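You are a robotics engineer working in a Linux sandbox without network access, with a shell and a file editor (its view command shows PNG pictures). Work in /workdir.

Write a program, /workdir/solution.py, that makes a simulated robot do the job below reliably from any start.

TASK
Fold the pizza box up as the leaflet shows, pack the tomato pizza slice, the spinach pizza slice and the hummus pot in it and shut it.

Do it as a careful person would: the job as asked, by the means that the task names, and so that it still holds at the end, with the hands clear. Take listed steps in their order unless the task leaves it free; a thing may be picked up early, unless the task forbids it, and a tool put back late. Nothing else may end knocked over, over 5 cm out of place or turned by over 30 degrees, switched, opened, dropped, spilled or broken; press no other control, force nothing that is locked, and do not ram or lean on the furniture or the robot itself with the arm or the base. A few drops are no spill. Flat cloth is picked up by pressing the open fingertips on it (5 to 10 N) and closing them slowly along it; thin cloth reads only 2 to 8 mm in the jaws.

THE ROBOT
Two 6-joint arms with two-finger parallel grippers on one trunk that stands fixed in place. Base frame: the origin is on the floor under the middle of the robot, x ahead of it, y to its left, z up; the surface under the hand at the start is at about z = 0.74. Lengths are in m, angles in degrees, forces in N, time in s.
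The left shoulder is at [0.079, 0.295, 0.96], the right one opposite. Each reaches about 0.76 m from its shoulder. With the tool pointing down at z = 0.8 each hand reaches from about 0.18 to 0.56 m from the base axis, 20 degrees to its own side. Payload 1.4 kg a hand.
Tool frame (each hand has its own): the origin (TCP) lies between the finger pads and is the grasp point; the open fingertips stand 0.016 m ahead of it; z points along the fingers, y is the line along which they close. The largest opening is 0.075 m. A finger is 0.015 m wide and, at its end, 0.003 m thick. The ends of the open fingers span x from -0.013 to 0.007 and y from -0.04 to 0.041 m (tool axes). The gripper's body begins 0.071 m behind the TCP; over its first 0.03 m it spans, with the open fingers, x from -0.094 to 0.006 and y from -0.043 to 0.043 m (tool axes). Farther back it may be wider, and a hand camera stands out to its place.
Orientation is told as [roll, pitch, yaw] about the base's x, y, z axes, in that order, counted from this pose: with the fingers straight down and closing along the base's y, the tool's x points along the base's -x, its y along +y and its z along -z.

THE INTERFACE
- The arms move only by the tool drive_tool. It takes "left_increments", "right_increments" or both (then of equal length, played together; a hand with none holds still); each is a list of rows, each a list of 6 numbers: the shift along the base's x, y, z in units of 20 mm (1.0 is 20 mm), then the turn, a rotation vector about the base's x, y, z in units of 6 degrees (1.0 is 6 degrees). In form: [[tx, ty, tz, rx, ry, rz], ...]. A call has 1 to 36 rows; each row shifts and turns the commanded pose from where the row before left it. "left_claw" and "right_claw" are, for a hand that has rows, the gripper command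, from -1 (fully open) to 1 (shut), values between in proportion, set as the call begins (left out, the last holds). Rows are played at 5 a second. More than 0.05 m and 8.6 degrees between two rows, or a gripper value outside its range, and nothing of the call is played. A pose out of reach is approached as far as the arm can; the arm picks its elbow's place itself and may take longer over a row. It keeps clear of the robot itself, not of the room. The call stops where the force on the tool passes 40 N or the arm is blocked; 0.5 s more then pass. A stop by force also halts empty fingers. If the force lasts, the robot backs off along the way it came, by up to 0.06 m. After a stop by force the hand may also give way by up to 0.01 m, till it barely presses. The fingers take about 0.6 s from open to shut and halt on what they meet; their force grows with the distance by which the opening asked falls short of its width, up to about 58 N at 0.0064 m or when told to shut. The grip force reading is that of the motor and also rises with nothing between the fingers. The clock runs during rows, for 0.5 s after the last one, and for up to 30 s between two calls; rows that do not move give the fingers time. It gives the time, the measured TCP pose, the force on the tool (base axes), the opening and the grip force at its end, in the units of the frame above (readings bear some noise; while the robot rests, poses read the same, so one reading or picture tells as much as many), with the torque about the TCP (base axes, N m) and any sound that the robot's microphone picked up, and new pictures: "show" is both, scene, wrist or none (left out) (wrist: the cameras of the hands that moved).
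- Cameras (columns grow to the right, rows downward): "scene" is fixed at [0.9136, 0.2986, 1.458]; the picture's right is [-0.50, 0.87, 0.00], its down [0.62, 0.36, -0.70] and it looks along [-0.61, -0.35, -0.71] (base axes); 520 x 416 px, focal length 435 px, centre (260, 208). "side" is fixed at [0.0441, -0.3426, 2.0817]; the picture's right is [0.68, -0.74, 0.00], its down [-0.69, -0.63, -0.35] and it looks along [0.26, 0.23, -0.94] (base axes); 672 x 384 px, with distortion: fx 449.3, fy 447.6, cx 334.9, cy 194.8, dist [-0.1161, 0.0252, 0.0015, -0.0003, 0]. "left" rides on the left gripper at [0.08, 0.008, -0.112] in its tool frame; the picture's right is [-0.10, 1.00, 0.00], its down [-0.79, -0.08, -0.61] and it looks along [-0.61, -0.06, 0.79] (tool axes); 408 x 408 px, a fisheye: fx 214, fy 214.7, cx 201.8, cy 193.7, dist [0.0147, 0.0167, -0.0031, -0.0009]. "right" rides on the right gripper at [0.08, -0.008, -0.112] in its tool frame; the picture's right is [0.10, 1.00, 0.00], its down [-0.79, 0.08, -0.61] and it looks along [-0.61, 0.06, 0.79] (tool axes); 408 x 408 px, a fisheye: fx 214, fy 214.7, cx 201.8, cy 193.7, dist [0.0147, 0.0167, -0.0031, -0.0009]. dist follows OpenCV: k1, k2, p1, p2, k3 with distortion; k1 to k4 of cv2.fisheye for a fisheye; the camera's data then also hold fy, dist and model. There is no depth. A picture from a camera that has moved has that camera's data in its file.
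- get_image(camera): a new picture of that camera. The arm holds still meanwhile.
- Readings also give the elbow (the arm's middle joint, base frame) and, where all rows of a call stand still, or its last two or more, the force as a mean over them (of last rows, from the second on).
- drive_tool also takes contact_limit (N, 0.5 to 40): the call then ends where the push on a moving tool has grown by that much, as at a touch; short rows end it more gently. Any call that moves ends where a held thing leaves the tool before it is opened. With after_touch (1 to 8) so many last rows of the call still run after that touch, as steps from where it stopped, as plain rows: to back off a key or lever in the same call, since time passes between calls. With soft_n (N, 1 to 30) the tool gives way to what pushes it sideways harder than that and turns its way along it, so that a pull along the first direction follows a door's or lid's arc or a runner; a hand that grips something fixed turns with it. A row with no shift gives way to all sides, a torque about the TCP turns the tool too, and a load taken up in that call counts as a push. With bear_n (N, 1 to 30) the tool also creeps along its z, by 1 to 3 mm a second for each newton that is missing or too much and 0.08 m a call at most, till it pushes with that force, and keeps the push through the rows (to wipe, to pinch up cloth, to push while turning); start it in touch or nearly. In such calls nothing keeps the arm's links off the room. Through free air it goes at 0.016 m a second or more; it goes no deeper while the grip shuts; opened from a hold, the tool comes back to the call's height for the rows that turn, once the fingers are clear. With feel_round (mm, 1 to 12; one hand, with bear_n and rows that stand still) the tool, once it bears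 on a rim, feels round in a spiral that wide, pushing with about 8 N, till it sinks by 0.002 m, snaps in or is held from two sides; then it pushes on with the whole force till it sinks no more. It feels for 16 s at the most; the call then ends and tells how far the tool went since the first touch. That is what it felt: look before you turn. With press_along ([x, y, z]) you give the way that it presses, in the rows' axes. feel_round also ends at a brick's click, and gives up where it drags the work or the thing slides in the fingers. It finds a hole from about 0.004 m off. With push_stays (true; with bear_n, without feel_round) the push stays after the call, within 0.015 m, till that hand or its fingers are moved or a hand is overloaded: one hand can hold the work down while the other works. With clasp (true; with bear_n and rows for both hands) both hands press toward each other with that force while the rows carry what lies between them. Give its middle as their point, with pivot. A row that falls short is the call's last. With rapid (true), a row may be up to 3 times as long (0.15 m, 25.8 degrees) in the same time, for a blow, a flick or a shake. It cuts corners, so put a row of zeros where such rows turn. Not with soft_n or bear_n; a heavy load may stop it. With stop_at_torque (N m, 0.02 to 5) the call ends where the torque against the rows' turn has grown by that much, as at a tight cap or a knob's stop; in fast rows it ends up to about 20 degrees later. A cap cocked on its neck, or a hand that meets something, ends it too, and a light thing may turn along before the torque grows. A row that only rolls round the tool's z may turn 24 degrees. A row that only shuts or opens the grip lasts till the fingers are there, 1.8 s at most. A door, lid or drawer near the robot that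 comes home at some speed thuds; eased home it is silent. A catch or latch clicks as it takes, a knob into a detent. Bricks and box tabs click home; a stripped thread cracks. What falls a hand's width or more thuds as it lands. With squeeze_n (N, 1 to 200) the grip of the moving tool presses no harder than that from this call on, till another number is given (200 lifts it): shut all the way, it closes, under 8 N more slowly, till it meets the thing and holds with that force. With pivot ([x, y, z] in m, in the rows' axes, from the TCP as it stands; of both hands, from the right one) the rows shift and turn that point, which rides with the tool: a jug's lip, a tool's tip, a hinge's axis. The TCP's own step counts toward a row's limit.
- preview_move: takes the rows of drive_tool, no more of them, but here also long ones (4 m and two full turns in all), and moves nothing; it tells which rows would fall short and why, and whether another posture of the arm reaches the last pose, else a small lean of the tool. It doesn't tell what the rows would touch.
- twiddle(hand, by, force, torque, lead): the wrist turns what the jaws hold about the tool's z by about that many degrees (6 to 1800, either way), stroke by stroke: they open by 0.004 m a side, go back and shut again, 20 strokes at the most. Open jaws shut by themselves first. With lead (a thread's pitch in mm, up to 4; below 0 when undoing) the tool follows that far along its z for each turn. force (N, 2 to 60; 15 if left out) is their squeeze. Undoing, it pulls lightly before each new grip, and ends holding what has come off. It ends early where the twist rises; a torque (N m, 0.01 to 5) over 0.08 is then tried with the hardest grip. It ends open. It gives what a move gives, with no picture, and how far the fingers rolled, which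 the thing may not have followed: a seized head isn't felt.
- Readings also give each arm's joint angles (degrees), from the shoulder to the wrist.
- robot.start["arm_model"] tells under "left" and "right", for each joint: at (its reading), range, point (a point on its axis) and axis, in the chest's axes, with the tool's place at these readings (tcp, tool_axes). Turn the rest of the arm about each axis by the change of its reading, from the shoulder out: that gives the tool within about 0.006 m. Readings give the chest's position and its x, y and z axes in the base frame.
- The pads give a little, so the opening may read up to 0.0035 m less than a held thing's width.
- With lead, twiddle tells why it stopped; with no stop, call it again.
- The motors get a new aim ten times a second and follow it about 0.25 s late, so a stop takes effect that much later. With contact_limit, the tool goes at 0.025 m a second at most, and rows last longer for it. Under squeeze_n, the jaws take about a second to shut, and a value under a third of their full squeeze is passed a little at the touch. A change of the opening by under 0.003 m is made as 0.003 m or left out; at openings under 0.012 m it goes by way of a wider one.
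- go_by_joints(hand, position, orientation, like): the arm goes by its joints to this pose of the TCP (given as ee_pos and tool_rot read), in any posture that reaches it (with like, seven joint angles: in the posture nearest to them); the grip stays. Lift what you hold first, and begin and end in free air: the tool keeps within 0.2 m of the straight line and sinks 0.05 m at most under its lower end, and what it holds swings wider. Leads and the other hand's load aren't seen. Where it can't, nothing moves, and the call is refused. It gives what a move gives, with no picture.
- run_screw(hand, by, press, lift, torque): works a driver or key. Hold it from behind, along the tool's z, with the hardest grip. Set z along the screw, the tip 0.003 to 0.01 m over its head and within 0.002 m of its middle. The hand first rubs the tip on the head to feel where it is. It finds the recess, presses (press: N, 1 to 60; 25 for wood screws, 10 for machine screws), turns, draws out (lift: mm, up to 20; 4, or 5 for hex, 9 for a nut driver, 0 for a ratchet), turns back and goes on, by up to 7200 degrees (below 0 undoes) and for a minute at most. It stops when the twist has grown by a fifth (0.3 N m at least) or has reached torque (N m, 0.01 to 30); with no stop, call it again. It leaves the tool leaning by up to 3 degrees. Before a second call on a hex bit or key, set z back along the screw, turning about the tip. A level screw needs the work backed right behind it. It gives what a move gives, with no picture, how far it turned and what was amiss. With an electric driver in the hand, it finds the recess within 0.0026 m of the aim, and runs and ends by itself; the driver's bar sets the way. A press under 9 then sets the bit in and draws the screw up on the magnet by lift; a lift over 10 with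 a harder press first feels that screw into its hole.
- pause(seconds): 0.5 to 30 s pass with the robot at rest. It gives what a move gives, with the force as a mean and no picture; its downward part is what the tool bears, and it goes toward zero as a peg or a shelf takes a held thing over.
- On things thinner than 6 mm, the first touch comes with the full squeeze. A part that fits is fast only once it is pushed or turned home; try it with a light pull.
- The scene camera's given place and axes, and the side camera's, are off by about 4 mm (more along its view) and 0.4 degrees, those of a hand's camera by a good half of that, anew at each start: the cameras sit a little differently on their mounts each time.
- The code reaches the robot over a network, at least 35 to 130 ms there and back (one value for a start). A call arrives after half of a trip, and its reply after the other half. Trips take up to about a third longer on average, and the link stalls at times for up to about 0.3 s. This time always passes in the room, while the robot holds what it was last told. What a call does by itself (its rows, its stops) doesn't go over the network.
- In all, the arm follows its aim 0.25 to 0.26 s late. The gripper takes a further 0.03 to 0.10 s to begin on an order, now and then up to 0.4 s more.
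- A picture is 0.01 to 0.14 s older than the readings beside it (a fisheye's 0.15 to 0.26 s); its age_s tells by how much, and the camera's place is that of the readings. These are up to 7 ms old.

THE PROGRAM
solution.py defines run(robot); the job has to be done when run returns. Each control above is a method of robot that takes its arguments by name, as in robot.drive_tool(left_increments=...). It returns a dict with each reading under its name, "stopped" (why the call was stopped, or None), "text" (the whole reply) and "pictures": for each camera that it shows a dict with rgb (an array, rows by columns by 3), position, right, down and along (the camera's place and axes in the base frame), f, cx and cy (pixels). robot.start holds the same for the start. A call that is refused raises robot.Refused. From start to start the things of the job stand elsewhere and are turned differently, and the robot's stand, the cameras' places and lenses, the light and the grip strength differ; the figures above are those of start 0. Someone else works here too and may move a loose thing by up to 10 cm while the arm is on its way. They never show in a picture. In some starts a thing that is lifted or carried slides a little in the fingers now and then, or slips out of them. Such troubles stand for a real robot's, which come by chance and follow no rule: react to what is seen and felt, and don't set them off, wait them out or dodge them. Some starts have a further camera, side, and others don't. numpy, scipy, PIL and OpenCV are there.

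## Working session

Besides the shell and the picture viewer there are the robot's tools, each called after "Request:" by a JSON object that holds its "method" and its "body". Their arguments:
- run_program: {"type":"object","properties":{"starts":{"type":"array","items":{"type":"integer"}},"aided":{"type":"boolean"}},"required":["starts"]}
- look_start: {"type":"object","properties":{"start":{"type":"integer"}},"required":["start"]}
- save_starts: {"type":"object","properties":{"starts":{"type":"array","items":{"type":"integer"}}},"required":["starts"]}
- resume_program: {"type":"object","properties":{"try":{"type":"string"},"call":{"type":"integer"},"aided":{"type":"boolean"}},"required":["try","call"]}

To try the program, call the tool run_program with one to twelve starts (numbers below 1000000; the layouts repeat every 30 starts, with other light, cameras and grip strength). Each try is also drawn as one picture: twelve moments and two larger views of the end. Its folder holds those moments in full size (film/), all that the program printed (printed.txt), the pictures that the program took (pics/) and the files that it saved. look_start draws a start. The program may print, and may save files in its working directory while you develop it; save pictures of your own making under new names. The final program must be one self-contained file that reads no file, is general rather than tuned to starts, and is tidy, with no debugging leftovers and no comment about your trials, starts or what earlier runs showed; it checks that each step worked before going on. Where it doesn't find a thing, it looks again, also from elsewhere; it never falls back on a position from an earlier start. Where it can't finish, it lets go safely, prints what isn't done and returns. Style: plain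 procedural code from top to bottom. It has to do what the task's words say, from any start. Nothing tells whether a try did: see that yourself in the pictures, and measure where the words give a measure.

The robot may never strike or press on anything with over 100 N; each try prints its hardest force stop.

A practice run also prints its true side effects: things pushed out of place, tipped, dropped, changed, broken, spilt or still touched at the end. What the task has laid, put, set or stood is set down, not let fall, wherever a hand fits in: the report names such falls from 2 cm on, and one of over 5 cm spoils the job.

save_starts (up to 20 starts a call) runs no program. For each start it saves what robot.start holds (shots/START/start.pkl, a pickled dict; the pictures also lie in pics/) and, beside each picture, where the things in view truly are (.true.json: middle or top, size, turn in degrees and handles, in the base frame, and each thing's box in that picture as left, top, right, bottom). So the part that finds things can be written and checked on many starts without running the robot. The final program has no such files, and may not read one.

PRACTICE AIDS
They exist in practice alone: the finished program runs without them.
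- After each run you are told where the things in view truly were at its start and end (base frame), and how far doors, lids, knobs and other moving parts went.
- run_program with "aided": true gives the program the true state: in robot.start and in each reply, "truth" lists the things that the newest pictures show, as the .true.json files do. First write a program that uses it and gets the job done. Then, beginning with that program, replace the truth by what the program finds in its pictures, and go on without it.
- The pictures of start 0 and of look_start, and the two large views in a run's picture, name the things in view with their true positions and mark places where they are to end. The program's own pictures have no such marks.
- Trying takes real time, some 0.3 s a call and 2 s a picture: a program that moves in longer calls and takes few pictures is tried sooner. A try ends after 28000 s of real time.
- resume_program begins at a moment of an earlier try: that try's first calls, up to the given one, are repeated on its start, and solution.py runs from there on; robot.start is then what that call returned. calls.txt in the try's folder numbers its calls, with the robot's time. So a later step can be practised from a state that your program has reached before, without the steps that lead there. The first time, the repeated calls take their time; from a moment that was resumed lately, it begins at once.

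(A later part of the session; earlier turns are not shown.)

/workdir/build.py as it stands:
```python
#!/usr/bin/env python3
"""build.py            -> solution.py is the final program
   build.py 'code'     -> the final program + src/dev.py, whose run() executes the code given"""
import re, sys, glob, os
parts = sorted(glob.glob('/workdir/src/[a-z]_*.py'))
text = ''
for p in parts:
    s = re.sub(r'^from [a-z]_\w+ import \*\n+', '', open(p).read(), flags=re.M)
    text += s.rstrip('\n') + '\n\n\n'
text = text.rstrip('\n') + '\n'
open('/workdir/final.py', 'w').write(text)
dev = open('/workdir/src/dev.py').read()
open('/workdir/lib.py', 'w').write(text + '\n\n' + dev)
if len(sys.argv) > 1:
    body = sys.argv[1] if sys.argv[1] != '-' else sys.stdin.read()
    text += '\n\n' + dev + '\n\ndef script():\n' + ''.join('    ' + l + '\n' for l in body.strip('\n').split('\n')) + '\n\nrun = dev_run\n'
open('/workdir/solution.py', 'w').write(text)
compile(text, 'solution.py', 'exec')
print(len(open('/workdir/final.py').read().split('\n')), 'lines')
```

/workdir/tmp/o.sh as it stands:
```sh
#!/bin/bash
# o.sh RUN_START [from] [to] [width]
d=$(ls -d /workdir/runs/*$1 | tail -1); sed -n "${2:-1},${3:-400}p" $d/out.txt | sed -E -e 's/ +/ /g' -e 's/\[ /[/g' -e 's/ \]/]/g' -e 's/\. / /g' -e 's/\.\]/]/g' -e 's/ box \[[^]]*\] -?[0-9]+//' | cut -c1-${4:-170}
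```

```bash
cd /workdir && for n in 063 064 065; do echo == $n; tmp/o.sh ${n}_start28 1 45 400 | sed -E 's/ w [0-9.]+ g [0-9.]+ F \[[^]]*\]$//; s/ tips \[\[.*\]\]//' | cut -c1-190; done
```

```text
== 063
look left 99 / 152 corr [3 -1.2 0] {'ns': 89, 'nfe': 90, 'front': 89, 'top': 91, 'nbe': 85, 'back': 40, 'inner': 88, 'fs': 89, 'fbe': 85, 'ffe': 90, 'fw': 98, 'lid': 3, 'nw': 104, 'flap': 45
holding [-0.9 78.1 53.3] {} [0.381, -0.046] -172.0
look right 100 / 128 corr [1 -1.3 -2.2] {} [0.381, -0.046, 0.741] -172.0 0 F [-8.3, 3.4, -3.3] g 42.8
[-222 140 33 0 0.4 0.4] [1.5 -212.3 131.6] [0.5 -220.6 140.5] {'back': 43} [0.381, -0.046] -172.0
[-175 173 38 0 0.6 0.3] [-1.3 -164.3 163.9] [-2.2 -173.3 172] {'back': 58, 'lid': 5} [0.381, -0.046] -172.0
[-125 190 40 0 0.7 0.1] [1.5 -114.6 181.6] [0.5 -123.8 189.5] {'back': 73, 'lid': 7} [0.381, -0.046] -172.0
[-118 120 40 0 1 -0.5] [-0.4 -107.5 112] [-1.4 -116.7 119.9] {'nbe': 88, 'back': 71, 'fbe': 88} [0.381, -0.046] -172.0
[-113 55 42 0 2 -0.5] [-1.8 -100.8 49.3] [-2.8 -110.4 56.7] {'back': 65, 'lid': 5} [0.381, -0.046] -172.0
[-100 46 44 0 3.5 0.8] [-0.9 -86.3 42.9] [-1.8 -96.2 49.9] {'back': 78, 'lid': 4} [0.381, -0.046] -172.0
[-88 50 46 0 5 0] [-0.6 -77.2 43.8] [-1.5 -87.2 50.7] {'nbe': 90, 'back': 90, 'fbe': 90} [0.381, -0.046] -172.0
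[-84 50 48 20 5 -1] [0.2 -73.7 48.2] [-0.8 -97.7 40.9] {'nfe': 91, 'front': 91} [0.381, -0.043] -171.0 2
[-83 50 48 45 4 -2] [3.7 -67.1 55.9] [1.9 -109.8 33.1] {} [0.382, -0.039] -170.0 4
[-83 50 48 75 3 -2] [6.7 -52.1 79.1] [3.8 -117.6 37] {'top': 92, 'inner': 87} [0.383, -0.031] -169.0 13
[-83 50 41 75 1.5 -2.3] [9.4 -31.6 105] [7.2 -97.2 63.1] {'front': 89, 'top': 94, 'inner': 86} [0.382, -0.021] -168.0 29
saved lowered at call 767
== 064
look left 90 / 113 corr [3 -1.5 -0.3] {'ns': 89, 'nfe': 90, 'front': 89, 'top': 91, 'nbe': 85, 'back': 40, 'inner': 88, 'fs': 89, 'fbe': 85, 'ffe': 90, 'fw': 98, 'lid': 3, 'nw': 104, 'flap':
holding [-0.4 75.6 50.8] {} [0.38, -0.045] -172.0
look right 103 / 133 corr [1.4 -1.6 -4] {} [0.38, -0.045, 0.741] -172.0 0 F [-10.0, 3.0, -3.1] g 43.6
[-214 131 33 0 0 0] [1 -214.3 130.6] [1 -216 129.5] {} [0.38, -0.044] -172.0
[-166 164 38 0 0 0] [-2.8 -164.9 161.7] [-2.8 -166.5 160.4] {'back': 57, 'lid': 5} [0.38, -0.044] -172.0
[-122 181 40 0 0 0] [-0.5 -121.2 179.3] [-0.5 -122.7 178.1] {'nbe': 88, 'back': 70, 'lid': 6} [0.38, -0.044] -172.0 1
[-115 116 42 0 1 -0] [-1.4 -115.2 113.8] [-1.4 -116.7 112.4] {'back': 67} [0.38, -0.044] -172.0
[-111 117 45 75 1 0] [1 -109.6 119.1] [1.2 -163.6 64.2] {'nbe': 86, 'back': 47, 'lid': 4} [0.36, 0.029] -169.0
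[-66 119 46 75 2 -1] [-2.4 -62.8 115.5] [-2.5 -116.2 60.1] {'nbe': 87, 'back': 58, 'lid': 5} [0.36, 0.029] -169.0
[-48 112 46 75 2 -1] [-1.8 -45.1 109.9] [-1.5 -98.6 54.4] {'back': 66} [0.36, 0.029] -169.0
[-33 101 44 75 1 -2] [-1.5 -34.9 95.1] [-1.2 -91 42.5] {'back': 68, 'fbe': 88} [0.36, 0.029] -169.0
[-24 91 42 75 1 -2] [-0.7 -27.5 84.2] [-0.5 -86.1 34.3] {'nbe': 88, 'back': 71} [0.36, 0.029] -169.0
saved lowered at call 755
rear L [-28.3 111.4 4.4] [0 -1.9 -15] R [-0.7 -20.4 87] [0.2 -77.7 35.5] {'back': 76} [0.36, 0.029] -169.0
left off L [0.8 124.7 71.8] [0 0 0] R [1.4 -21.2 91.5] [1.5 -78.1 39.6] {'nbe': 87, 'back': 58} [0.355, 0.052] -169.0 3
19 L [0.5 124.6 72] [0 0 0] R [-0.2 -9.9 70.3] [-0.2 -78 34.3] {'back': 63} [0.351, 0.069] -168.0
look left 56 / 75 corr [-0.9 0.5 1.2] {} [0.351, 0.069, 0.741] -168.0 0 F [1.6, 0.6, -3.9] g 42.9
saved ready at call 767
[103 68 19 0 0] e 7.2 L [0.3 104.2 65.5] [0 0 0] R [-5.2 -14.2 71.3] [-4.8 -82.6 35.9] {'nbe': 90, 'back': 90, 'fbe': 90, 'lid': 9} [0.33, 0.128] -168.0
[92 68 19 1.5 0] e 1.2 L [3.2 87.3 68.3] [0 -1.5 -0] R [-5.3 -14.1 71.5] [-5 -82.5 36.2] {} [0.33, 0.128] -168.0
[82 70 19 3 0.3] e -4.9 L [3.5 72.4 74.4] [0 -3.1 -0] R [-6.4 -12.9 72.8] [-6.1 -81 36.9] {'lid': 8} [0.329, 0.129] -169.0 1
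[74 72 19 4.5 0.6] e -12.5 L [3.6 59 79.1] [0 -4.1 0] R [-7.9 -10.7 74.3] [-7.6 -78.5 37.8] {} [0.328, 0.131] -169.0 1
[68 73 19 5.5 0.7] e -14.0 L [1.7 51.9 79.4] [0 -3.9 -0] R [-7.8 -10.3 74.6] [-7.8 -78.1 38] {} [0.328, 0.131] -170.0 1
[68 73 19 5.5 0.7] e -15.4 L [5.2 50.7 83.5] [0 -3.5 -0] R [-7.8 -10.1 74.9] [-7.7 -77.8 38.1] {} [0.329, 0.131] -170.0 1
[69 64 15.5 5.5 0.7] e -16.5 L [4.1 52.2 71.2] [0 -3.5 -0] R [-14.3 -7 70.8] [-14.2 -76.5 37.7] {} [0.325, 0.135] -172.0
[70 57 12.5 5.5 0.7] e -15.9 L [3.6 53.6 64.5] [0 -3.5 -0] R [-14 -6.1 70.8] [-13.9 -77 40.5] {'lid': 10} [0.325, 0.135] -172.0
[70 57 9 4 1.5] e -9.9 L [4.7 56.2 62.9] [0 -2 -0] R [-8.2 -8.6 60.8] [-8.3 -81.8 37] {'lid': 5} [0.325, 0.136] -172.0
[85 62 8 0 2] e 6.7 L [-1.2 83.8 64.2] [0 0 0] R [-3.5 -12.3 51.3] [-4 -86.5 30.7] {'back': 89, 'lid': 7} [0.325, 0.136] -172.0
saved tucked at call 797
press 5 L [-0.6 110.4 112.3] [0 0 0] R [0.3 -13.7 52] [0 -88.9 35.3] {} [0.326, 0.135] -172.0 1
press 7 L [-0.2 110.4 112.6] [0 0 0] R [-3.3 -16.8 37.9] [-3.6 -93 26.4] {'back': 90, 'lid': 10} [0.325, 0.136] -172.0
press 8 L [-0.1 110.3 112.6] [0 0 0] R [-1.7 -18.2 38.9] [-1.9 -94.7 30.1] {} [0.324, 0.136] -172.0 1
off L [0.8 110.4 113.3] [0 0 0] R [0.2 -6.3 136.6] [-0 -82.3 124.2] {'nbe': 88, 'back': 65, 'fbe': 88, 'lid': 6} [0.326, 0.133] -171.0 27
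later L [0.8 110.4 113.3] [0 0 0] R [0.2 -6.3 136.6] [-0 -82.3 124.2] {} [0.326, 0.133] -171.0 28
== 065
look left 85 / 106 corr [4 -1 -0.1] {'ns': 89, 'nfe': 90, 'front': 89, 'top': 91, 'nbe': 85, 'back': 40, 'inner': 88, 'fs': 89, 'fbe': 85, 'ffe': 90, 'fw': 98, 'lid': 3, 'nw': 104, 'flap': 4
holding [-1.4 87.4 34.7] {'back': 39} [0.381, -0.047] -172.0
look right 99 / 127 corr [1.4 -1.5 -3.7] {} [0.381, -0.047, 0.741] -172.0 0 F [-9.4, 2.7, -2.7] g 43.3
[-214 131 33 0 0 0] [0.8 -213 131] [0.8 -214.7 129.9] {'back': 45} [0.383, -0.053] -172.0
[-166 164 38 0 0 0] [-0.5 -164.9 162.9] [-0.5 -166.5 161.7] {'nbe': 87, 'back': 59, 'lid': 5} [0.383, -0.052] -172.0
[-122 181 40 0 0 0] [0.7 -121.9 178.9] [0.7 -123.5 177.7] {'nbe': 88, 'back': 72, 'lid': 7} [0.383, -0.052] -172.0 1
[-115 116 42 0 1 -0] [-1.6 -115.8 114.5] [-1.6 -117.3 113.1] {'back': 70, 'fbe': 88} [0.384, -0.052] -172.0
[-111 117 45 75 1 0] [0.5 -111.2 118] [0.6 -165.8 63.7] {'back': 72} [0.384, -0.051] -171.0 1
[-66 119 46 75 2 -1] [-1 -65.6 116.1] [-1.1 -119.4 61] {'nbe': 90, 'back': 90, 'fbe': 90, 'lid': 15} [0.385, -0.052] -172.0 1
[-48 112 46 75 2 -1] [-0.2 -50.3 108.8] [-0.2 -104.2 53.7] {'lid': 29} [0.385, -0.052] -172.0 5
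[-33 101 44 75 1 -2] [-0.3 -39.4 93.9] [-0.4 -96.1 41.7] {'lid': 45} [0.384, -0.047] -172.0 2
[-24 91 42 75 1 -2] [0.2 -31 85.3] [0.4 -89.7 35.4] {'lid': 56} [0.384, -0.045] -172.0
saved lowered at call 754
rear L [-2.5 88 34] [-0 -0.8 -0] R [1.3 -22.2 89.4] [1.5 -79.3 37.8] {'lid': 58} [0.384, -0.045] -172.0
left off L [-0.4 124.4 71.5] [0 0 0] R [-0.7 -19 92.5] [-0.5 -75 39.6] {'lid': 55} [0.382, -0.041] -172.0
19 L [-0.2 124.3 71.8] [0 0 0] R [0.1 -8 75.9] [0.2 -75.4 38.6] {'lid': 72} [0.382, -0.038] -172.0
look left 5 / 9 corr [0 0 0] {} [0.382, -0.038, 0.741] -172.0 0 F [0.4, 0.6, -4.0] g 43.1
saved ready at call 766
[103 68 19 0 0] e 6.6 L [-2.7 107.3 63.7] [0 0 0] R [0.9 -10.5 76.5] [1.5 -78.1 39.7] {'lid': 71, 'flap': 50} [0.384, -0.031] -171.0
[92 68 19 1.5 0] e 14.1 L [-2.8 103.9 60.1] [0 -1.5 0] R [0.8 -10.4 76.8] [1.5 -78 39.9] {'flap': 58} [0.384, -0.031] -171.0
[82 70 19 3 0.3] e -0.2 L [-4 86.9 64.4] [-0 -4.4 0] R [-0.3 -3.1 84.7] [-0.2 -68.8 44.6] {'lid': 63, 'flap': 100} [0.382, -0.021] -171.0
[74 72 19 4.5 0.6] e -7.1 L [-3.8 75.4 68.6] [-0 -5.9 0] R [-0.8 0.3 86.9] [-0.7 -64.7 45.6] {'lid': 60, 'flap': 120} [0.381, -0.016] -171.0
[68 73 19 5.5 0.7] e -1.2 L [-4.2 74.3 68.8] [-0 -6.2 0] R [-0.4 -0.7 87] [-0.4 -65.7 45.8] {'back': 89, 'lid': 61} [0.381, -0.016] -171.0
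[68 73 19 5.5 0.7] e -1.3 L [-3.5 74.2 69.5] [-0 -6.1 0] R [-0.4 -0.7 87.1] [-0.4 -65.7 45.9] {} [0.381, -0.016] -171.0
[69 64 15.5 5.5 0.7] e 0.7 L [-3.8 74.1 63] [-0 -5.9 0] R [-0.3 -2.3 84.6] [-0.6 -69.8 47.5] {'back': 85, 'lid': 68, 'flap': 118} [0.381, -0.016] -171.0
[70 57 12.5 5.5 0.7] e 3.2 L [-4.1 77.8 54.7] [-0 -6 0] R [0 -1 81.2] [-0.4 -70.4 47.9] {'lid': 71, 'flap': 114} [0.381, -0.016] -171.0
[70 57 9 4 1.5] e 0.9 L [-3.5 77.1 55] [-0 -4.8 0] R [1.6 1.5 82.2] [1.4 -69.4 52] {} [0.382, -0.017] -170.0
[85 62 8 0 2] e 1.4 L [-4.5 90.4 60] [0 0 0] R [1.8 -0.4 67.2] [1.4 -73.1 41.9] {'back': 87, 'lid': 84, 'flap': 92} [0.382, -0.023] -170.0
saved tucked at call 796
press 5 L [-0.2 110.2 112.4] [0 0 0] R [1.2 -1.6 57.1] [1.5 -75.8 36.4] {'lid': 92, 'flap': 87} [0.382, -0.025] -170.0
press 7 L [0.3 110.2 112.6] [0 0 0] R [1.2 -1.3 53.7] [1.6 -76.4 36.7] {'back': 88, 'lid': 95, 'flap': 85} [0.382, -0.026] -170.0
press 8 L [0.6 110.1 112.9] [0 0 0] R [1.4 -1.3 53.6] [1.6 -76.9 39] {} [0.382, -0.026] -170.0
off L [0.9 109.9 113.6] [0 0 0] R [-0.2 -4 140.6] [-0 -79.8 127.2] {} [0.382, -0.026] -170.0
later L [0.9 109.9 113.6] [0 0 0] R [-0.2 -4 140.6] [-0 -79.8 127.2] {} [0.382, -0.026] -170.0
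```

```bash
cd /workdir && ls -la src tmp | head -120 && wc -l src/* && cat build.py
```

```text
src:
total 112
drwxr-xr-x 3 agent agent  4096 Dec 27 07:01 .
drwxr-xr-x 9 agent agent  4096 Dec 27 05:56 ..
drwxr-xr-x 2 agent agent  4096 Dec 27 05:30 __pycache__
-rw-r--r-- 1 agent agent  6005 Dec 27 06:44 a_geom.py
-rw-r--r-- 1 agent agent 19554 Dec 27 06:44 b_track.py
-rw-r--r-- 1 agent agent 15136 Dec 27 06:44 c_arm.py
-rw-r--r-- 1 agent agent 10803 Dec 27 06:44 d_see.py
-rw-r--r-- 1 agent agent  7082 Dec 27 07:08 dev.py
-rw-r--r-- 1 agent agent  8283 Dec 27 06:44 e_place.py
-rw-r--r-- 1 agent agent 17767 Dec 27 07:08 f_fold.py
-rw-r--r-- 1 agent agent  1308 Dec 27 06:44 h_main.py

tmp:
total 131824
drwxr-xr-x 3 agent agent     4096 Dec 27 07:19 .
drwxr-xr-x 9 agent agent     4096 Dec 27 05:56 ..
drwxr-xr-x 2 agent agent     4096 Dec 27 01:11 __pycache__
-rw-r--r-- 1 agent agent  1541518 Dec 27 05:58 a.png
-rw-r--r-- 1 agent agent  3384047 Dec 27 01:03 all0.png
-rw-r--r-- 1 agent agent  3345022 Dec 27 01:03 all1.png
-rw-r--r-- 1 agent agent  3372911 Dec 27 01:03 all2.png
-rw-r--r-- 1 agent agent      723 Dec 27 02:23 blk.py
-rw-r--r-- 1 agent agent     2321 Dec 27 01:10 calib.py
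-rw-r--r-- 1 agent agent      877 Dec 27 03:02 chain.py
-rw-r--r-- 1 agent agent     2793 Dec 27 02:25 coll.py
-rw-r--r-- 1 agent agent      788 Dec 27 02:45 earchk.py
-rw-r--r-- 1 agent agent     1166 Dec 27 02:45 earchk2.py
-rw-r--r-- 1 agent agent      905 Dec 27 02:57 earchk3.py
-rw-r--r-- 1 agent agent      392 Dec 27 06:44 ed.py
-rw-r--r-- 1 agent agent 43749816 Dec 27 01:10 fits.pkl
-rw-r--r-- 1 agent agent     4145 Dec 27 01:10 flatfit.py
-rw-r--r-- 1 agent agent      890 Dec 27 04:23 flexfit.py
-rw-r--r-- 1 agent agent      147 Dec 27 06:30 fold.txt
-rw-r--r-- 1 agent agent     1135 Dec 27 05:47 food0.py
-rw-r--r-- 1 agent agent      902 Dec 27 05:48 food1.py
-rw-r--r-- 1 agent agent      568 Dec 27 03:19 frontchk.py
-rw-r--r-- 1 agent agent      907 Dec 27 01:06 geo.py
-rw-r--r-- 1 agent agent     1164 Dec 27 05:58 hmap.py
-rw-r--r-- 1 agent agent     1838 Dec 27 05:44 init.py
-rw-r--r-- 1 agent agent     1069 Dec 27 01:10 lag.py
-rw-r--r-- 1 agent agent      677 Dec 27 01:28 lag2.py
-rw-r--r-- 1 agent agent     1413 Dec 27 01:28 lag3.py
-rw-r--r-- 1 agent agent     1132 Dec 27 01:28 lag4.py
-rw-r--r-- 1 agent agent      691 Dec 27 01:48 lay.py
-rw-r--r-- 1 agent agent      848 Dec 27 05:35 logs.py
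-rw-r--r-- 1 agent agent  1277035 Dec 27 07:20 m.png
-rw-r--r-- 1 agent agent     1005 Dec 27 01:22 maps.py
-rw-r--r-- 1 agent agent      693 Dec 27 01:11 mont.py
-rw-r--r-- 1 agent agent      564 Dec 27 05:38 mount.py
-rw-r--r-- 1 agent agent     1374 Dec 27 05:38 mount2.py
-rw-r--r-- 1 agent agent     2806 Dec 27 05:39 mount3.py
-rw-r--r-- 1 agent agent     2396 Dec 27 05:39 mount4.py
-rwxr-xr-x 1 agent agent      265 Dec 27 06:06 o.sh
-rw-r--r-- 1 agent agent     2240 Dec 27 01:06 ortho.py
-rwxr-xr-x 1 agent agent      199 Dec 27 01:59 p.sh
-rw-r--r-- 1 agent agent     1859 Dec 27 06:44 plan.py
-rw-r--r-- 1 agent agent      946 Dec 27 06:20 plan2.py
-rwxr-xr-x 1 agent agent      148 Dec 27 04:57 q.sh
-rw-r--r-- 1 agent agent     1124 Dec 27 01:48 reach.py
-rw-r--r-- 1 agent agent      307 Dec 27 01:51 reach2.py
-rw-r--r-- 1 agent agent  1124102 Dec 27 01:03 s0_left.png
-rw-r--r-- 1 agent agent   982259 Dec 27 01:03 s0_right.png
-rw-r--r-- 1 agent agent  1491041 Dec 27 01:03 s0_scene.png
-rw-r--r-- 1 agent agent  1614628 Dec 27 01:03 s0_side.png
-rw-r--r-- 1 agent agent     1009 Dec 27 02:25 shape.py
-rw-r--r-- 1 agent agent     1174 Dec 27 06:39 show.py
-rw-r--r-- 1 agent agent     1270 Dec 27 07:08 t.py
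-rw-r--r-- 1 agent agent     1429 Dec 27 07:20 t1.py
-rw-r--r-- 1 agent agent     1154 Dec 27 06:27 t2.py
-rw-r--r-- 1 agent agent      956 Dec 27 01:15 tips.py
-rw-r--r-- 1 agent agent     1632 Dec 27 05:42 trk.py
-rw-r--r-- 1 agent agent      607 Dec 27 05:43 trk2.py
-rw-r--r-- 1 agent agent     1053 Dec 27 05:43 trk3.py
-rw-r--r-- 1 agent agent 72868552 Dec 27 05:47 views.pkl
-rw-r--r-- 1 agent agent      832 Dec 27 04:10 wingchk.py
      0 src/__pycache__
    160 src/a_geom.py
    343 src/b_track.py
    326 src/c_arm.py
    213 src/d_see.py
    180 src/dev.py
    158 src/e_place.py
    388 src/f_fold.py
     40 src/h_main.py
   1808 totalwc: src/__pycache__: Is a directory
```

```bash
cd /workdir && cat src/a_geom.py src/c_arm.py
```

```text
import re

import numpy as np
import cv2
from scipy.optimize import lsq_linear
from scipy.spatial import cKDTree
from scipy.spatial.transform import Rotation


# ---------------------------------------------------------------- poses

def unit(v):
    v = np.asarray(v, float)
    return v / np.linalg.norm(v)


def cosd(angle):
    return np.cos(np.radians(angle))


def sind(angle):
    return np.sin(np.radians(angle))


def mm(*values):
    return np.array(values, float) / 1000


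def turn(vector_deg):
    return cv2.Rodrigues(np.radians(np.asarray(vector_deg, float)))[0]


def turn_vector(matrix):
    return Rotation.from_matrix(matrix).as_rotvec(degrees=True)


def pose(position=(0, 0, 0), matrix=None):
    T = np.eye(4)
    T[:3, 3] = position
    if matrix is not None:
        T[:3, :3] = matrix
    return T


def inverse(T):
    return pose(-T[:3, :3].T @ T[:3, 3], T[:3, :3].T)


def apply(T, points):
    return np.asarray(points, float) @ T[:3, :3].T + T[:3, 3]


def about(point, vector_deg):
    """The motion that turns space about a line through a point."""
    R = turn(vector_deg)
    return pose(np.asarray(point, float) - R @ np.asarray(point, float), R)


def tool_matrix(roll, pitch, yaw):
    return Rotation.from_euler("xyz", [roll, pitch, yaw], degrees=True).as_matrix() @ np.diag([-1.0, 1.0, -1.0])


def read_pose(reply, hand):
    return pose(reply[hand + "_ee_pos"], tool_matrix(*reply[hand + "_tool_rot"]))


# ---------------------------------------------------------------- cameras

def camera_pose(picture):
    axes = np.stack([picture["right"], picture["down"], picture["along"]], 1)
    u, _, vt = np.linalg.svd(axes)
    return pose(picture["position"], u @ vt)


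def project(picture, points):
    """Pixels of points that are given in the camera's own frame."""
    x, y, z = points[..., 0], points[..., 1], points[..., 2]
    if picture.get("model") == "fisheye":
        k = picture["dist"]
        r = np.hypot(x, y) + 1e-12
        angle = np.minimum(np.arctan2(r, z), 1.5)
        a2 = angle * angle
        scale = angle * (1 + a2 * (k[0] + a2 * (k[1] + a2 * (k[2] + a2 * k[3])))) / r
        x, y = x * scale, y * scale
    else:
        z = np.maximum(z, 1e-3)
        x, y = np.clip(x / z, -1.5, 1.5), np.clip(y / z, -1.5, 1.5)
        if picture.get("dist") is not None:
            k1, k2, p1, p2, k3 = picture["dist"]
            r2 = x * x + y * y
            scale = 1 + r2 * (k1 + r2 * (k2 + r2 * k3))
            x, y = (x * scale + 2 * p1 * x * y + p2 * (r2 + 2 * x * x),
                    y * scale + p1 * (r2 + 2 * y * y) + 2 * p2 * x * y)
    return np.stack([picture["f"] * x + picture["cx"], picture.get("fy", picture["f"]) * y + picture["cy"]], -1)


def sample(image, pixels):
    flat = pixels.reshape(-1, pixels.shape[-2], 2).astype(np.float32)
    values = cv2.remap(image, flat[..., 0], flat[..., 1], cv2.INTER_LINEAR, borderMode=cv2.BORDER_CONSTANT)
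    return values.reshape(pixels.shape[:-1] + image.shape[2:])


# ---------------------------------------------------------------- the blank
# Box frame, in m: origin on the table under the floor's middle, x to the far side wall, y to the front wall.

CARD = 0.0026
MID = CARD / 2


def mirrored(half):
    return half + [(-x, y) for x, y in reversed(half)]


def blank_panels():
    """name: (parent, point on the crease, axis of the fold, outline), as the blank lies flat."""
    panels = {
        "floor": (None, (0, 0), (1, 0), mirrored([(91.5, -81.5), (91.5, 81.5)])),
        "front": ("floor", (0, 81.5), (1, 0), mirrored([(91.5, 81.5), (91.5, 130.6)])),
        "top": ("front", (0, 130.6), (1, 0), mirrored([(88.2, 130.6), (88.2, 137.4)])),
        "inner": ("top", (0, 137.4), (1, 0), mirrored([(88.2, 137.4), (86.2, 184.2), (67, 184.2), (65, 187),
                                                        (35, 187), (33, 184.2)])),
        "back": ("floor", (0, -81.5), (-1, 0), mirrored([(91.5, -130.8), (91.5, -81.5)])),
        "lid": ("back", (0, -130.8), (-1, 0), mirrored([(87, -284.2), (87, -130.8)])),
        "flap": ("lid", (0, -284.2), (-1, 0), mirrored([(70.5, -324.5), (82, -284.2)])),
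    }
    for name, s in (("far", 1), ("near", -1)):
        def side(points):
            return [(s * x, y) for x, y in points][::s]
        panels[name + " side"] = ("floor", (s * 91.5, 0), (0, -s),
                                  side([(91.5, -78.3), (140.6, -78.3), (140.6, 78.3), (91.5, 78.3)]))
        panels[name + " front ear"] = (name + " side", (0, 78.3), (1, 0),
                                       side([(94.5, 78.3), (138.8, 78.3), (138.8, 119), (128, 137.5), (94.5, 137.5)]))
        panels[name + " back ear"] = (name + " side", (0, -78.3), (-1, 0),
                                      side([(94.5, -133.5), (128, -133.5), (138.8, -115), (138.8, -78.3), (94.5, -78.3)]))
        panels[name + " wing"] = ("lid", (s * 87, 0), (0, -s),
                                  side([(87, -275.7), (127.6, -261), (127.6, -180), (116.3, -157.7), (104.3, -143.7), (87, -135)]))
    return {name: (parent, np.array([*point, 0]) / 1000 + [0, 0, MID], np.array([*axis, 0.0]), np.array(outline) / 1000)
            for name, (parent, point, axis, outline) in panels.items()}


PANELS = blank_panels()
HINGES = [name for name in PANELS if name != "floor"]


def panel_poses(angles):
    """For each panel, the motion that takes it from where it lies flat to where it stands at these fold angles."""
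    poses = {"floor": np.eye(4)}
    for name in HINGES:
        parent, point, axis, _ = PANELS[name]
        poses[name] = poses[parent] @ about(point, axis * angles.get(name, 0.0))
    return poses


def inside(outline, points):
    """Which of the points lie within a polygon."""
    a, b = outline, np.roll(outline, -1, 0)
    x, y = points[..., 0, None], points[..., 1, None]
    spans = (a[:, 1] > y) != (b[:, 1] > y)
    cross = a[:, 0] + (y - a[:, 1]) * (b[:, 0] - a[:, 0]) / (b[:, 1] - a[:, 1] + 1e-15)
    return (spans & (x < cross)).sum(-1) % 2 == 1
from b_track import *


# ---------------------------------------------------------------- the arms

HANDS = ("left", "right")
JOINTS = [0, 1, 3, 4, 5, 6]
STIFFNESS = np.array([80.0, 80, 80, 10, 10, 10])       # N m per radian
FLEX = np.array([0.03, 0.035, 0.065, 0.065, 0.1, 0])   # the share of a joint's give that its reading misses
MOST_LEAD, MOST_GAP = 12.0, 0.11                       # how far a command may lead: degrees a joint, m at the tool
STRETCHED = 24.0                                       # degrees: an elbow straighter than this is of no use
TIP = (0, 0, 16)                                       # mm: between the fingertips, in the tool's frame
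WIDEST = 75.0                                          # mm
TABLE = 0.74

world = {}                                             # the robot, its last reply and all that is known of the scene


class Halted(Exception):
    """A move ended against something, or what the hand worked on was not as it should be."""


class NotDone(Exception):
    """A step could not be finished."""


def start_arms(robot):
    reply = robot.start
    world.update(robot=robot, reply=reply, heard="")
    for hand in HANDS:
        model = reply["arm_model"][hand]
        chest = pose(reply["chest position"], np.array(reply["chest axes"]).T)
        u, _, vt = np.linalg.svd(chest[:3, :3] @ np.array(model["tool_axes"]).T)
        world[hand] = {
            "points": apply(chest, np.array(model["point"])[JOINTS]),
            "axes": np.array([unit(chest[:3, :3] @ model["axis"][k]) for k in JOINTS]),
            "at": np.array(model["at"])[JOINTS], "range": np.array(model["range"])[JOINTS],
            "tool": pose(apply(chest, model["tcp"]), u @ vt),
            "command": read_pose(reply, hand), "adrift": False,
            "offset": np.zeros(6),                     # true joint angles less those read
            "lag": np.array([[0.33, 1.05, 0.45, 0.55, 0.75, 0.45],           # command less reading, turning up
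                             [-0.37, -1.15, -0.9, -0.47, -0.8, -0.6]]),      # and turning down
            "push": np.zeros(6),                       # force and torque that the tool is asked to exert
        }
        world[hand]["range"][2, 0] = STRETCHED


def forward(hand, joints):
    """The tool's pose at these joint angles, and its Jacobian."""
    arm = world[hand]
    T, points, axes = np.eye(4), [], []
    for point, axis, angle in zip(arm["points"], arm["axes"], joints - arm["at"]):
        points.append(apply(T, point))
        axes.append(T[:3, :3] @ axis)
        T = T @ about(point, axis * angle)
    T = T @ arm["tool"]
    return T, np.hstack([np.cross(axes, T[:3, 3] - points), axes]).T


def pose_error(goal, T):
    return np.r_[goal[:3, 3] - T[:3, 3], cv2.Rodrigues(goal[:3, :3] @ T[:3, :3].T)[0].ravel()]


def solve(hand, goal, joints):
    """Joint angles for a tool pose, from a guess near by, and whether they meet it."""
    for _ in range(25):
        T, J = forward(hand, joints)
        error = pose_error(goal, T)
        if np.abs(error).max() < 2e-5:
            return joints, True
        step = np.degrees(np.linalg.solve(J.T @ J + 1e-6 * np.eye(6), J.T @ error))
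        joints = joints + step / max(1.0, np.abs(step).max() / 25)
    return joints, False


def reach_for(hand, goal, joints):
    """Joint angles for the next pose of a path; at the end of its reach, the tool leans rather than falls short."""
    limits = world[hand]["range"] + world[hand]["offset"][:, None] + [2, -2]
    found, met = solve(hand, goal, joints)
    if met and np.array_equal(found, np.clip(found, *limits.T)):
        return found
    weight = np.repeat([1, 0.04], 3)
    for _ in range(8):
        T, J = forward(hand, joints)
        error = pose_error(goal, T) * weight
        bounds = np.radians(limits.T - joints)
        joints = joints + 0.7 * np.degrees(lsq_linear(J * weight[:, None], error, bounds, "bvls").x)
    if np.linalg.norm(error) > 0.015:
        raise Halted("a pose is out of reach")
    return joints


def joint_room(hand, goal):
    """By how many degrees the joints stay within their ranges at a pose; below zero where it is out of reach."""
    arm = world[hand]
    way = goal[:3, 3] - arm["points"][0]
    heading = np.degrees(np.arctan2(way[1], way[0])) * np.sign(arm["axes"][0][2])
    joints, met = solve(hand, goal, np.array([heading, 45.0, 90, 45, 90, 0]))
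    joints = (joints - arm["offset"] + 180) % 360 - 180
    return np.minimum(joints - arm["range"][:, 0], arm["range"][:, 1] - joints).min() if met else -90.0


def read_joints(hand):
    reply = world["reply"]
    return solve(hand, read_pose(reply, hand), np.array(reply[hand + "_joint angles"])[JOINTS])[0]


def give(hand, joints, push):
    """How far each joint's command has to lead for the tool to push with this force and torque."""
    J = forward(hand, joints)[1]
    lead = J.T @ push / STIFFNESS
    return np.degrees(lead) / max(1.0, np.degrees(np.abs(lead).max()) / MOST_LEAD, np.linalg.norm(J[:3] @ lead) / MOST_GAP)


def true_joints(hand):
    joints = read_joints(hand) + world[hand]["offset"]
    return joints - FLEX * give(hand, joints, world[hand]["push"])


def true_pose(hand):
    return forward(hand, true_joints(hand))[0]


def opening(hand):
    return world["reply"][hand + "_opening"] * 1000


def wrench(T, at, force):
    """Force and torque about the TCP, for a force in the box's axes at a point of the tool (mm), and a torque if given."""
    load = (np.r_[force, 0, 0, 0][:6].reshape(2, 3) @ world["box"][:3, :3].T).ravel()
    return load + np.r_[0, 0, 0, np.cross(T[:3, :3] @ mm(*at), load[:3])]


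def between(a, b, step, turn_step=4.0):
    """Poses from after a up to b, evenly spaced."""
    shift, spin = b[:3, 3] - a[:3, 3], turn_vector(b[:3, :3] @ a[:3, :3].T)
    count = int(max(1, np.ceil(np.linalg.norm(shift) / step), np.ceil(np.linalg.norm(spin) / turn_step)))
    return [pose(a[:3, 3] + shift * k / count, turn(spin * k / count) @ a[:3, :3]) for k in range(1, count + 1)]


def command_pose(hand, joints):
    limits = world[hand]["range"]
    return forward(hand, np.clip(joints, limits[:, 0] + 1.5, limits[:, 1] - 1.5))[0]


def commands_for(hand, path, pushes):
    """Commands that make the soft, rubbing joints follow a path of true poses and exert the given pushes."""
    arm = world[hand]
    joints = [true_joints(hand)]
    for goal in path:
        joints.append(reach_for(hand, goal, joints[-1]))
    joints = np.array(joints)
    loads = [(1 + FLEX) * give(hand, q, push) for q, push in zip(joints, [arm["push"]] + pushes)]
    steps = np.diff(joints, axis=0)
    middle, half = arm["lag"].mean(0), (arm["lag"][0] - arm["lag"][1]) / 2
    aims, lead = [], np.zeros(6)
    for k in range(len(steps)):
        ahead = steps[k:k + 3].sum(0) if k + 1 < len(steps) else steps[max(0, k - 2):].sum(0)
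        lead = np.where(np.abs(ahead) > 0.06, np.sign(ahead), lead * 0.7)
        if k == 0:
            aims.append(joints[0] + middle + half * lead * 0.8 + loads[0])
        aims.append(joints[k + 1] + middle + half * lead + loads[k + 1])
    arm["push"] = pushes[-1]
    return [command_pose(hand, q - arm["offset"]) for q in aims], joints


def play(commands, jaws=None, **options):
    """Send lists of commanded poses, one for each hand that moves. Gives whether all of it was played."""
    rows = {}
    for hand, poses in commands.items():
        rows[hand] = []
        for goal in poses:
            for T in between(world[hand]["command"], goal, 0.045, 8.0):
                error = pose_error(T, world[hand]["command"])
                rows[hand].append(np.r_[error[:3] / 0.02, np.degrees(error[3:]) / 6].round(5).tolist())
                world[hand]["command"] = T
    count = max(len(r) for r in rows.values())
    for first in range(0, count, 36):
        call = dict(options)
        for hand, r in rows.items():
            call[hand + "_increments"] = (r + [[0.0] * 6] * (count - len(r)))[first:first + 36]
            if jaws and hand in jaws:
                call[hand + "_claw"] = float(np.clip(1 - 2 * jaws[hand] / WIDEST, -1, 1))
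        reply = world["reply"] = world["robot"].drive_tool(**call)
        world["heard"] += " ".join(line for line in reply["text"].split("\n") if line.startswith("heard"))
        if reply["stopped"]:
            held = {hand: world[hand]["push"] for hand in HANDS}
            for hand in HANDS:
                world[hand].update(command=read_pose(reply, hand), push=np.zeros(6), adrift=False)
            for hand in HANDS:
                if hand not in commands and held[hand].any():
                    lean_on(hand, held[hand])
            if "left the tool" not in reply["stopped"]:
                raise Halted(reply["stopped"])
            return False
        for hand, short in re.findall(r"(left|right) hand out of reach[^:]*: row ([\d, ]+)", reply["text"]):
            if int(short.split(",")[-1]) == len(call.get(hand + "_increments", ())):
                world[hand]["adrift"] = True
                raise Halted("a pose was out of reach")
    return True


def restart_command(hand):
    """Make the commanded pose known again after the arm has fallen short of it."""
    reply = world["reply"]
    world["reply"] = world["robot"].go_by_joints(hand=hand, position=reply[hand + "_ee_pos"], orientation=reply[hand + "_tool_rot"],
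                                                 like=reply[hand + "_joint angles"])
    world[hand].update(command=read_pose(reply, hand), push=np.zeros(6), adrift=False)


def lean_on(hand, push):
    """Exert a force and torque from where the tool stands."""
    arm, joints = world[hand], true_joints(hand)
    arm["push"] = push
    play({hand: [command_pose(hand, joints - arm["offset"] + arm["lag"].mean(0) + (1 + FLEX) * give(hand, joints, push))]})


def follow(hand, path, push=(0, 0, 0), at=TIP, jaws=None, rest=1, fade=4, **options):
    """Take the tool along true poses, one a row, while its push (N, box axes) goes over to the given ones."""
    arm = world[hand]
    forces = np.broadcast_to(np.asarray(push, float), (len(path), np.shape(push)[-1]))
    for _ in range(4):
        shares = np.minimum(1, np.arange(1, len(path) + 1) / min(len(path), fade))
        pushes = [arm["push"] * (1 - share) + share * wrench(T, at, force) for T, force, share in zip(path, forces, shares)]
        commands, joints = commands_for(hand, path, pushes)
        if play({hand: commands + commands[-1:] * rest}, None if jaws is None else {hand: jaws}, **options):
            return joints
        here = true_pose(hand)
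        nearest = np.argmin([np.linalg.norm(pose_error(T, here) * [1, 1, 1, 0.1, 0.1, 0.1]) for T in path])
        left = np.minimum(np.arange(nearest, max(len(path), nearest + 3)), len(path) - 1)
        path, forces = [path[k] for k in left], forces[left]
    raise Halted("the move was cut short again and again")


def stay(hand, rows, push=(0, 0, 0), **options):
    follow(hand, [true_pose(hand)] * rows, push, **options)


def move(hand, *goals, step=0.02, **options):
    """Go through free air by way of these poses, easing in at the end, and learn how far the joints lag."""
    arm, path = world[hand], [true_pose(hand)]
    for goal in goals:
        if len(path) == 1 or np.abs(pose_error(goal, path[-1])).max() > 1e-4:
            path += between(path[-1], goal, step, 5.0)
    last = pose_error(path[-1], path[-2])
    ending = [pose(path[-1][:3, 3] - last[:3] * f, turn(-np.degrees(last[3:]) * f) @ path[-1][:3, :3]) for f in (0.45, 0.15, 0)]
    joints = follow(hand, path[1:-1] + ending, **options)
    if len(joints) > 4 and "push" not in options and not arm["adrift"]:
        reached = read_joints(hand)
        lag, last = solve(hand, arm["command"], reached)[0] - reached, joints[-1] - joints[-4]
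        for j in np.where((np.abs(last) > 0.4) & (np.abs(last) < 5))[0]:
            way = int(last[j] < 0)
            if abs(lag[j] - arm["lag"][way, j]) < 1.0:
                arm["lag"][way, j] += 0.3 * np.clip(lag[j] - arm["lag"][way, j], -0.5, 0.5)


def settle(hand, goal, within=1.2):
    """Nudge the tool till it is within so many mm of its goal; a joint that has hardly any way to go is left alone."""
    arm = world[hand]
    weight = np.array([1000, 1000, 700, 60, 60, 40.0])
    middle, half = arm["lag"].mean(0), (arm["lag"][0] - arm["lag"][1]) / 2
    for _ in range(4):
        joints = read_joints(hand)
        T, J = forward(hand, joints + arm["offset"])
        error = pose_error(goal, T) * weight
        if np.linalg.norm(error[:3]) < within and np.linalg.norm(error[3:]) < 1.5:
            break
        used = np.ones(6, bool)
        while True:
            step = np.zeros(6)
            step[used] = np.degrees(np.linalg.lstsq(J[:, used] * weight[:, None], error, rcond=0.002)[0])
            size = np.where(used, np.abs(step), np.inf)
            if size.min() > 0.2 or used.sum() == 2:
                break
            used[size.argmin()] = False
        aims = [joints + middle + f * step + g * half * np.sign(step) for f, g in ((0, 0.6), (0.6, 0.9), (1, 0.95))]
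        play({hand: [command_pose(hand, q) for q in aims]})


def steer(hand, path, pushes, at=TIP, extra=(0, 0, 0), gain=0.5, **options):
    """Follow a short stretch in touch with the work. Gives the push to add on the next one, to make up what it fell short."""
    pushes = np.array(pushes, float)
    pushes[..., :3] += extra
    follow(hand, path, pushes, at, **options)
    T, J = forward(hand, true_joints(hand))
    J = J[:3] + np.cross(J[3:].T, T[:3, :3] @ mm(*at)).T
    short = apply(path[-1], mm(*at)) - apply(T, mm(*at))
    more = np.clip(gain * np.linalg.solve(J @ (J / STIFFNESS).T, short) @ world["box"][:3, :3], -1.5, 1.5)
    world[hand]["push"] = world[hand]["push"] + wrench(T, at, more)
    return extra + more


# Poses over the box are given in mm in its frame.

def facing(yaw=0, lean=0, tilt=0):
    """The tool's axes: turned by yaw, its fingertips tilted away from the robot and then leant toward the front wall."""
    return turn([lean, 0, 0]) @ turn([0, -tilt, 0]) @ tool_matrix(0, 0, yaw)


def spot(point, axes, at=TIP, frame=None):
    """The tool's pose that has a point of it at a place over the box, or in another frame."""
    return (world["box"] if frame is None else frame) @ pose(mm(*point) - axes @ mm(*at), axes)


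def where(hand, at=TIP):
    return apply(inverse(world["box"]) @ true_pose(hand), mm(*at)) * 1000


def raised(T, height):
    return pose(mm(0, 0, height)) @ T


def lifted(T, height):
    """The pose, raised if need be till the fingertips are so many mm over the table."""
    return raised(T, max(0, height - (apply(T, mm(*TIP))[2] - TABLE) * 1000))


def approach(hand, goal, height=105, **options):
    """Go to a pose by way of a safe height."""
    move(hand, lifted(true_pose(hand), height), lifted(goal, height), goal, step=0.03, **options)


def stretches(way, rows):
    """The rows of numbers that lead evenly from each line of a table to the next."""
    way = np.array(way, float)
    return [np.linspace(a, b, rows + 1)[1:] for a, b in zip(way, way[1:])]
```

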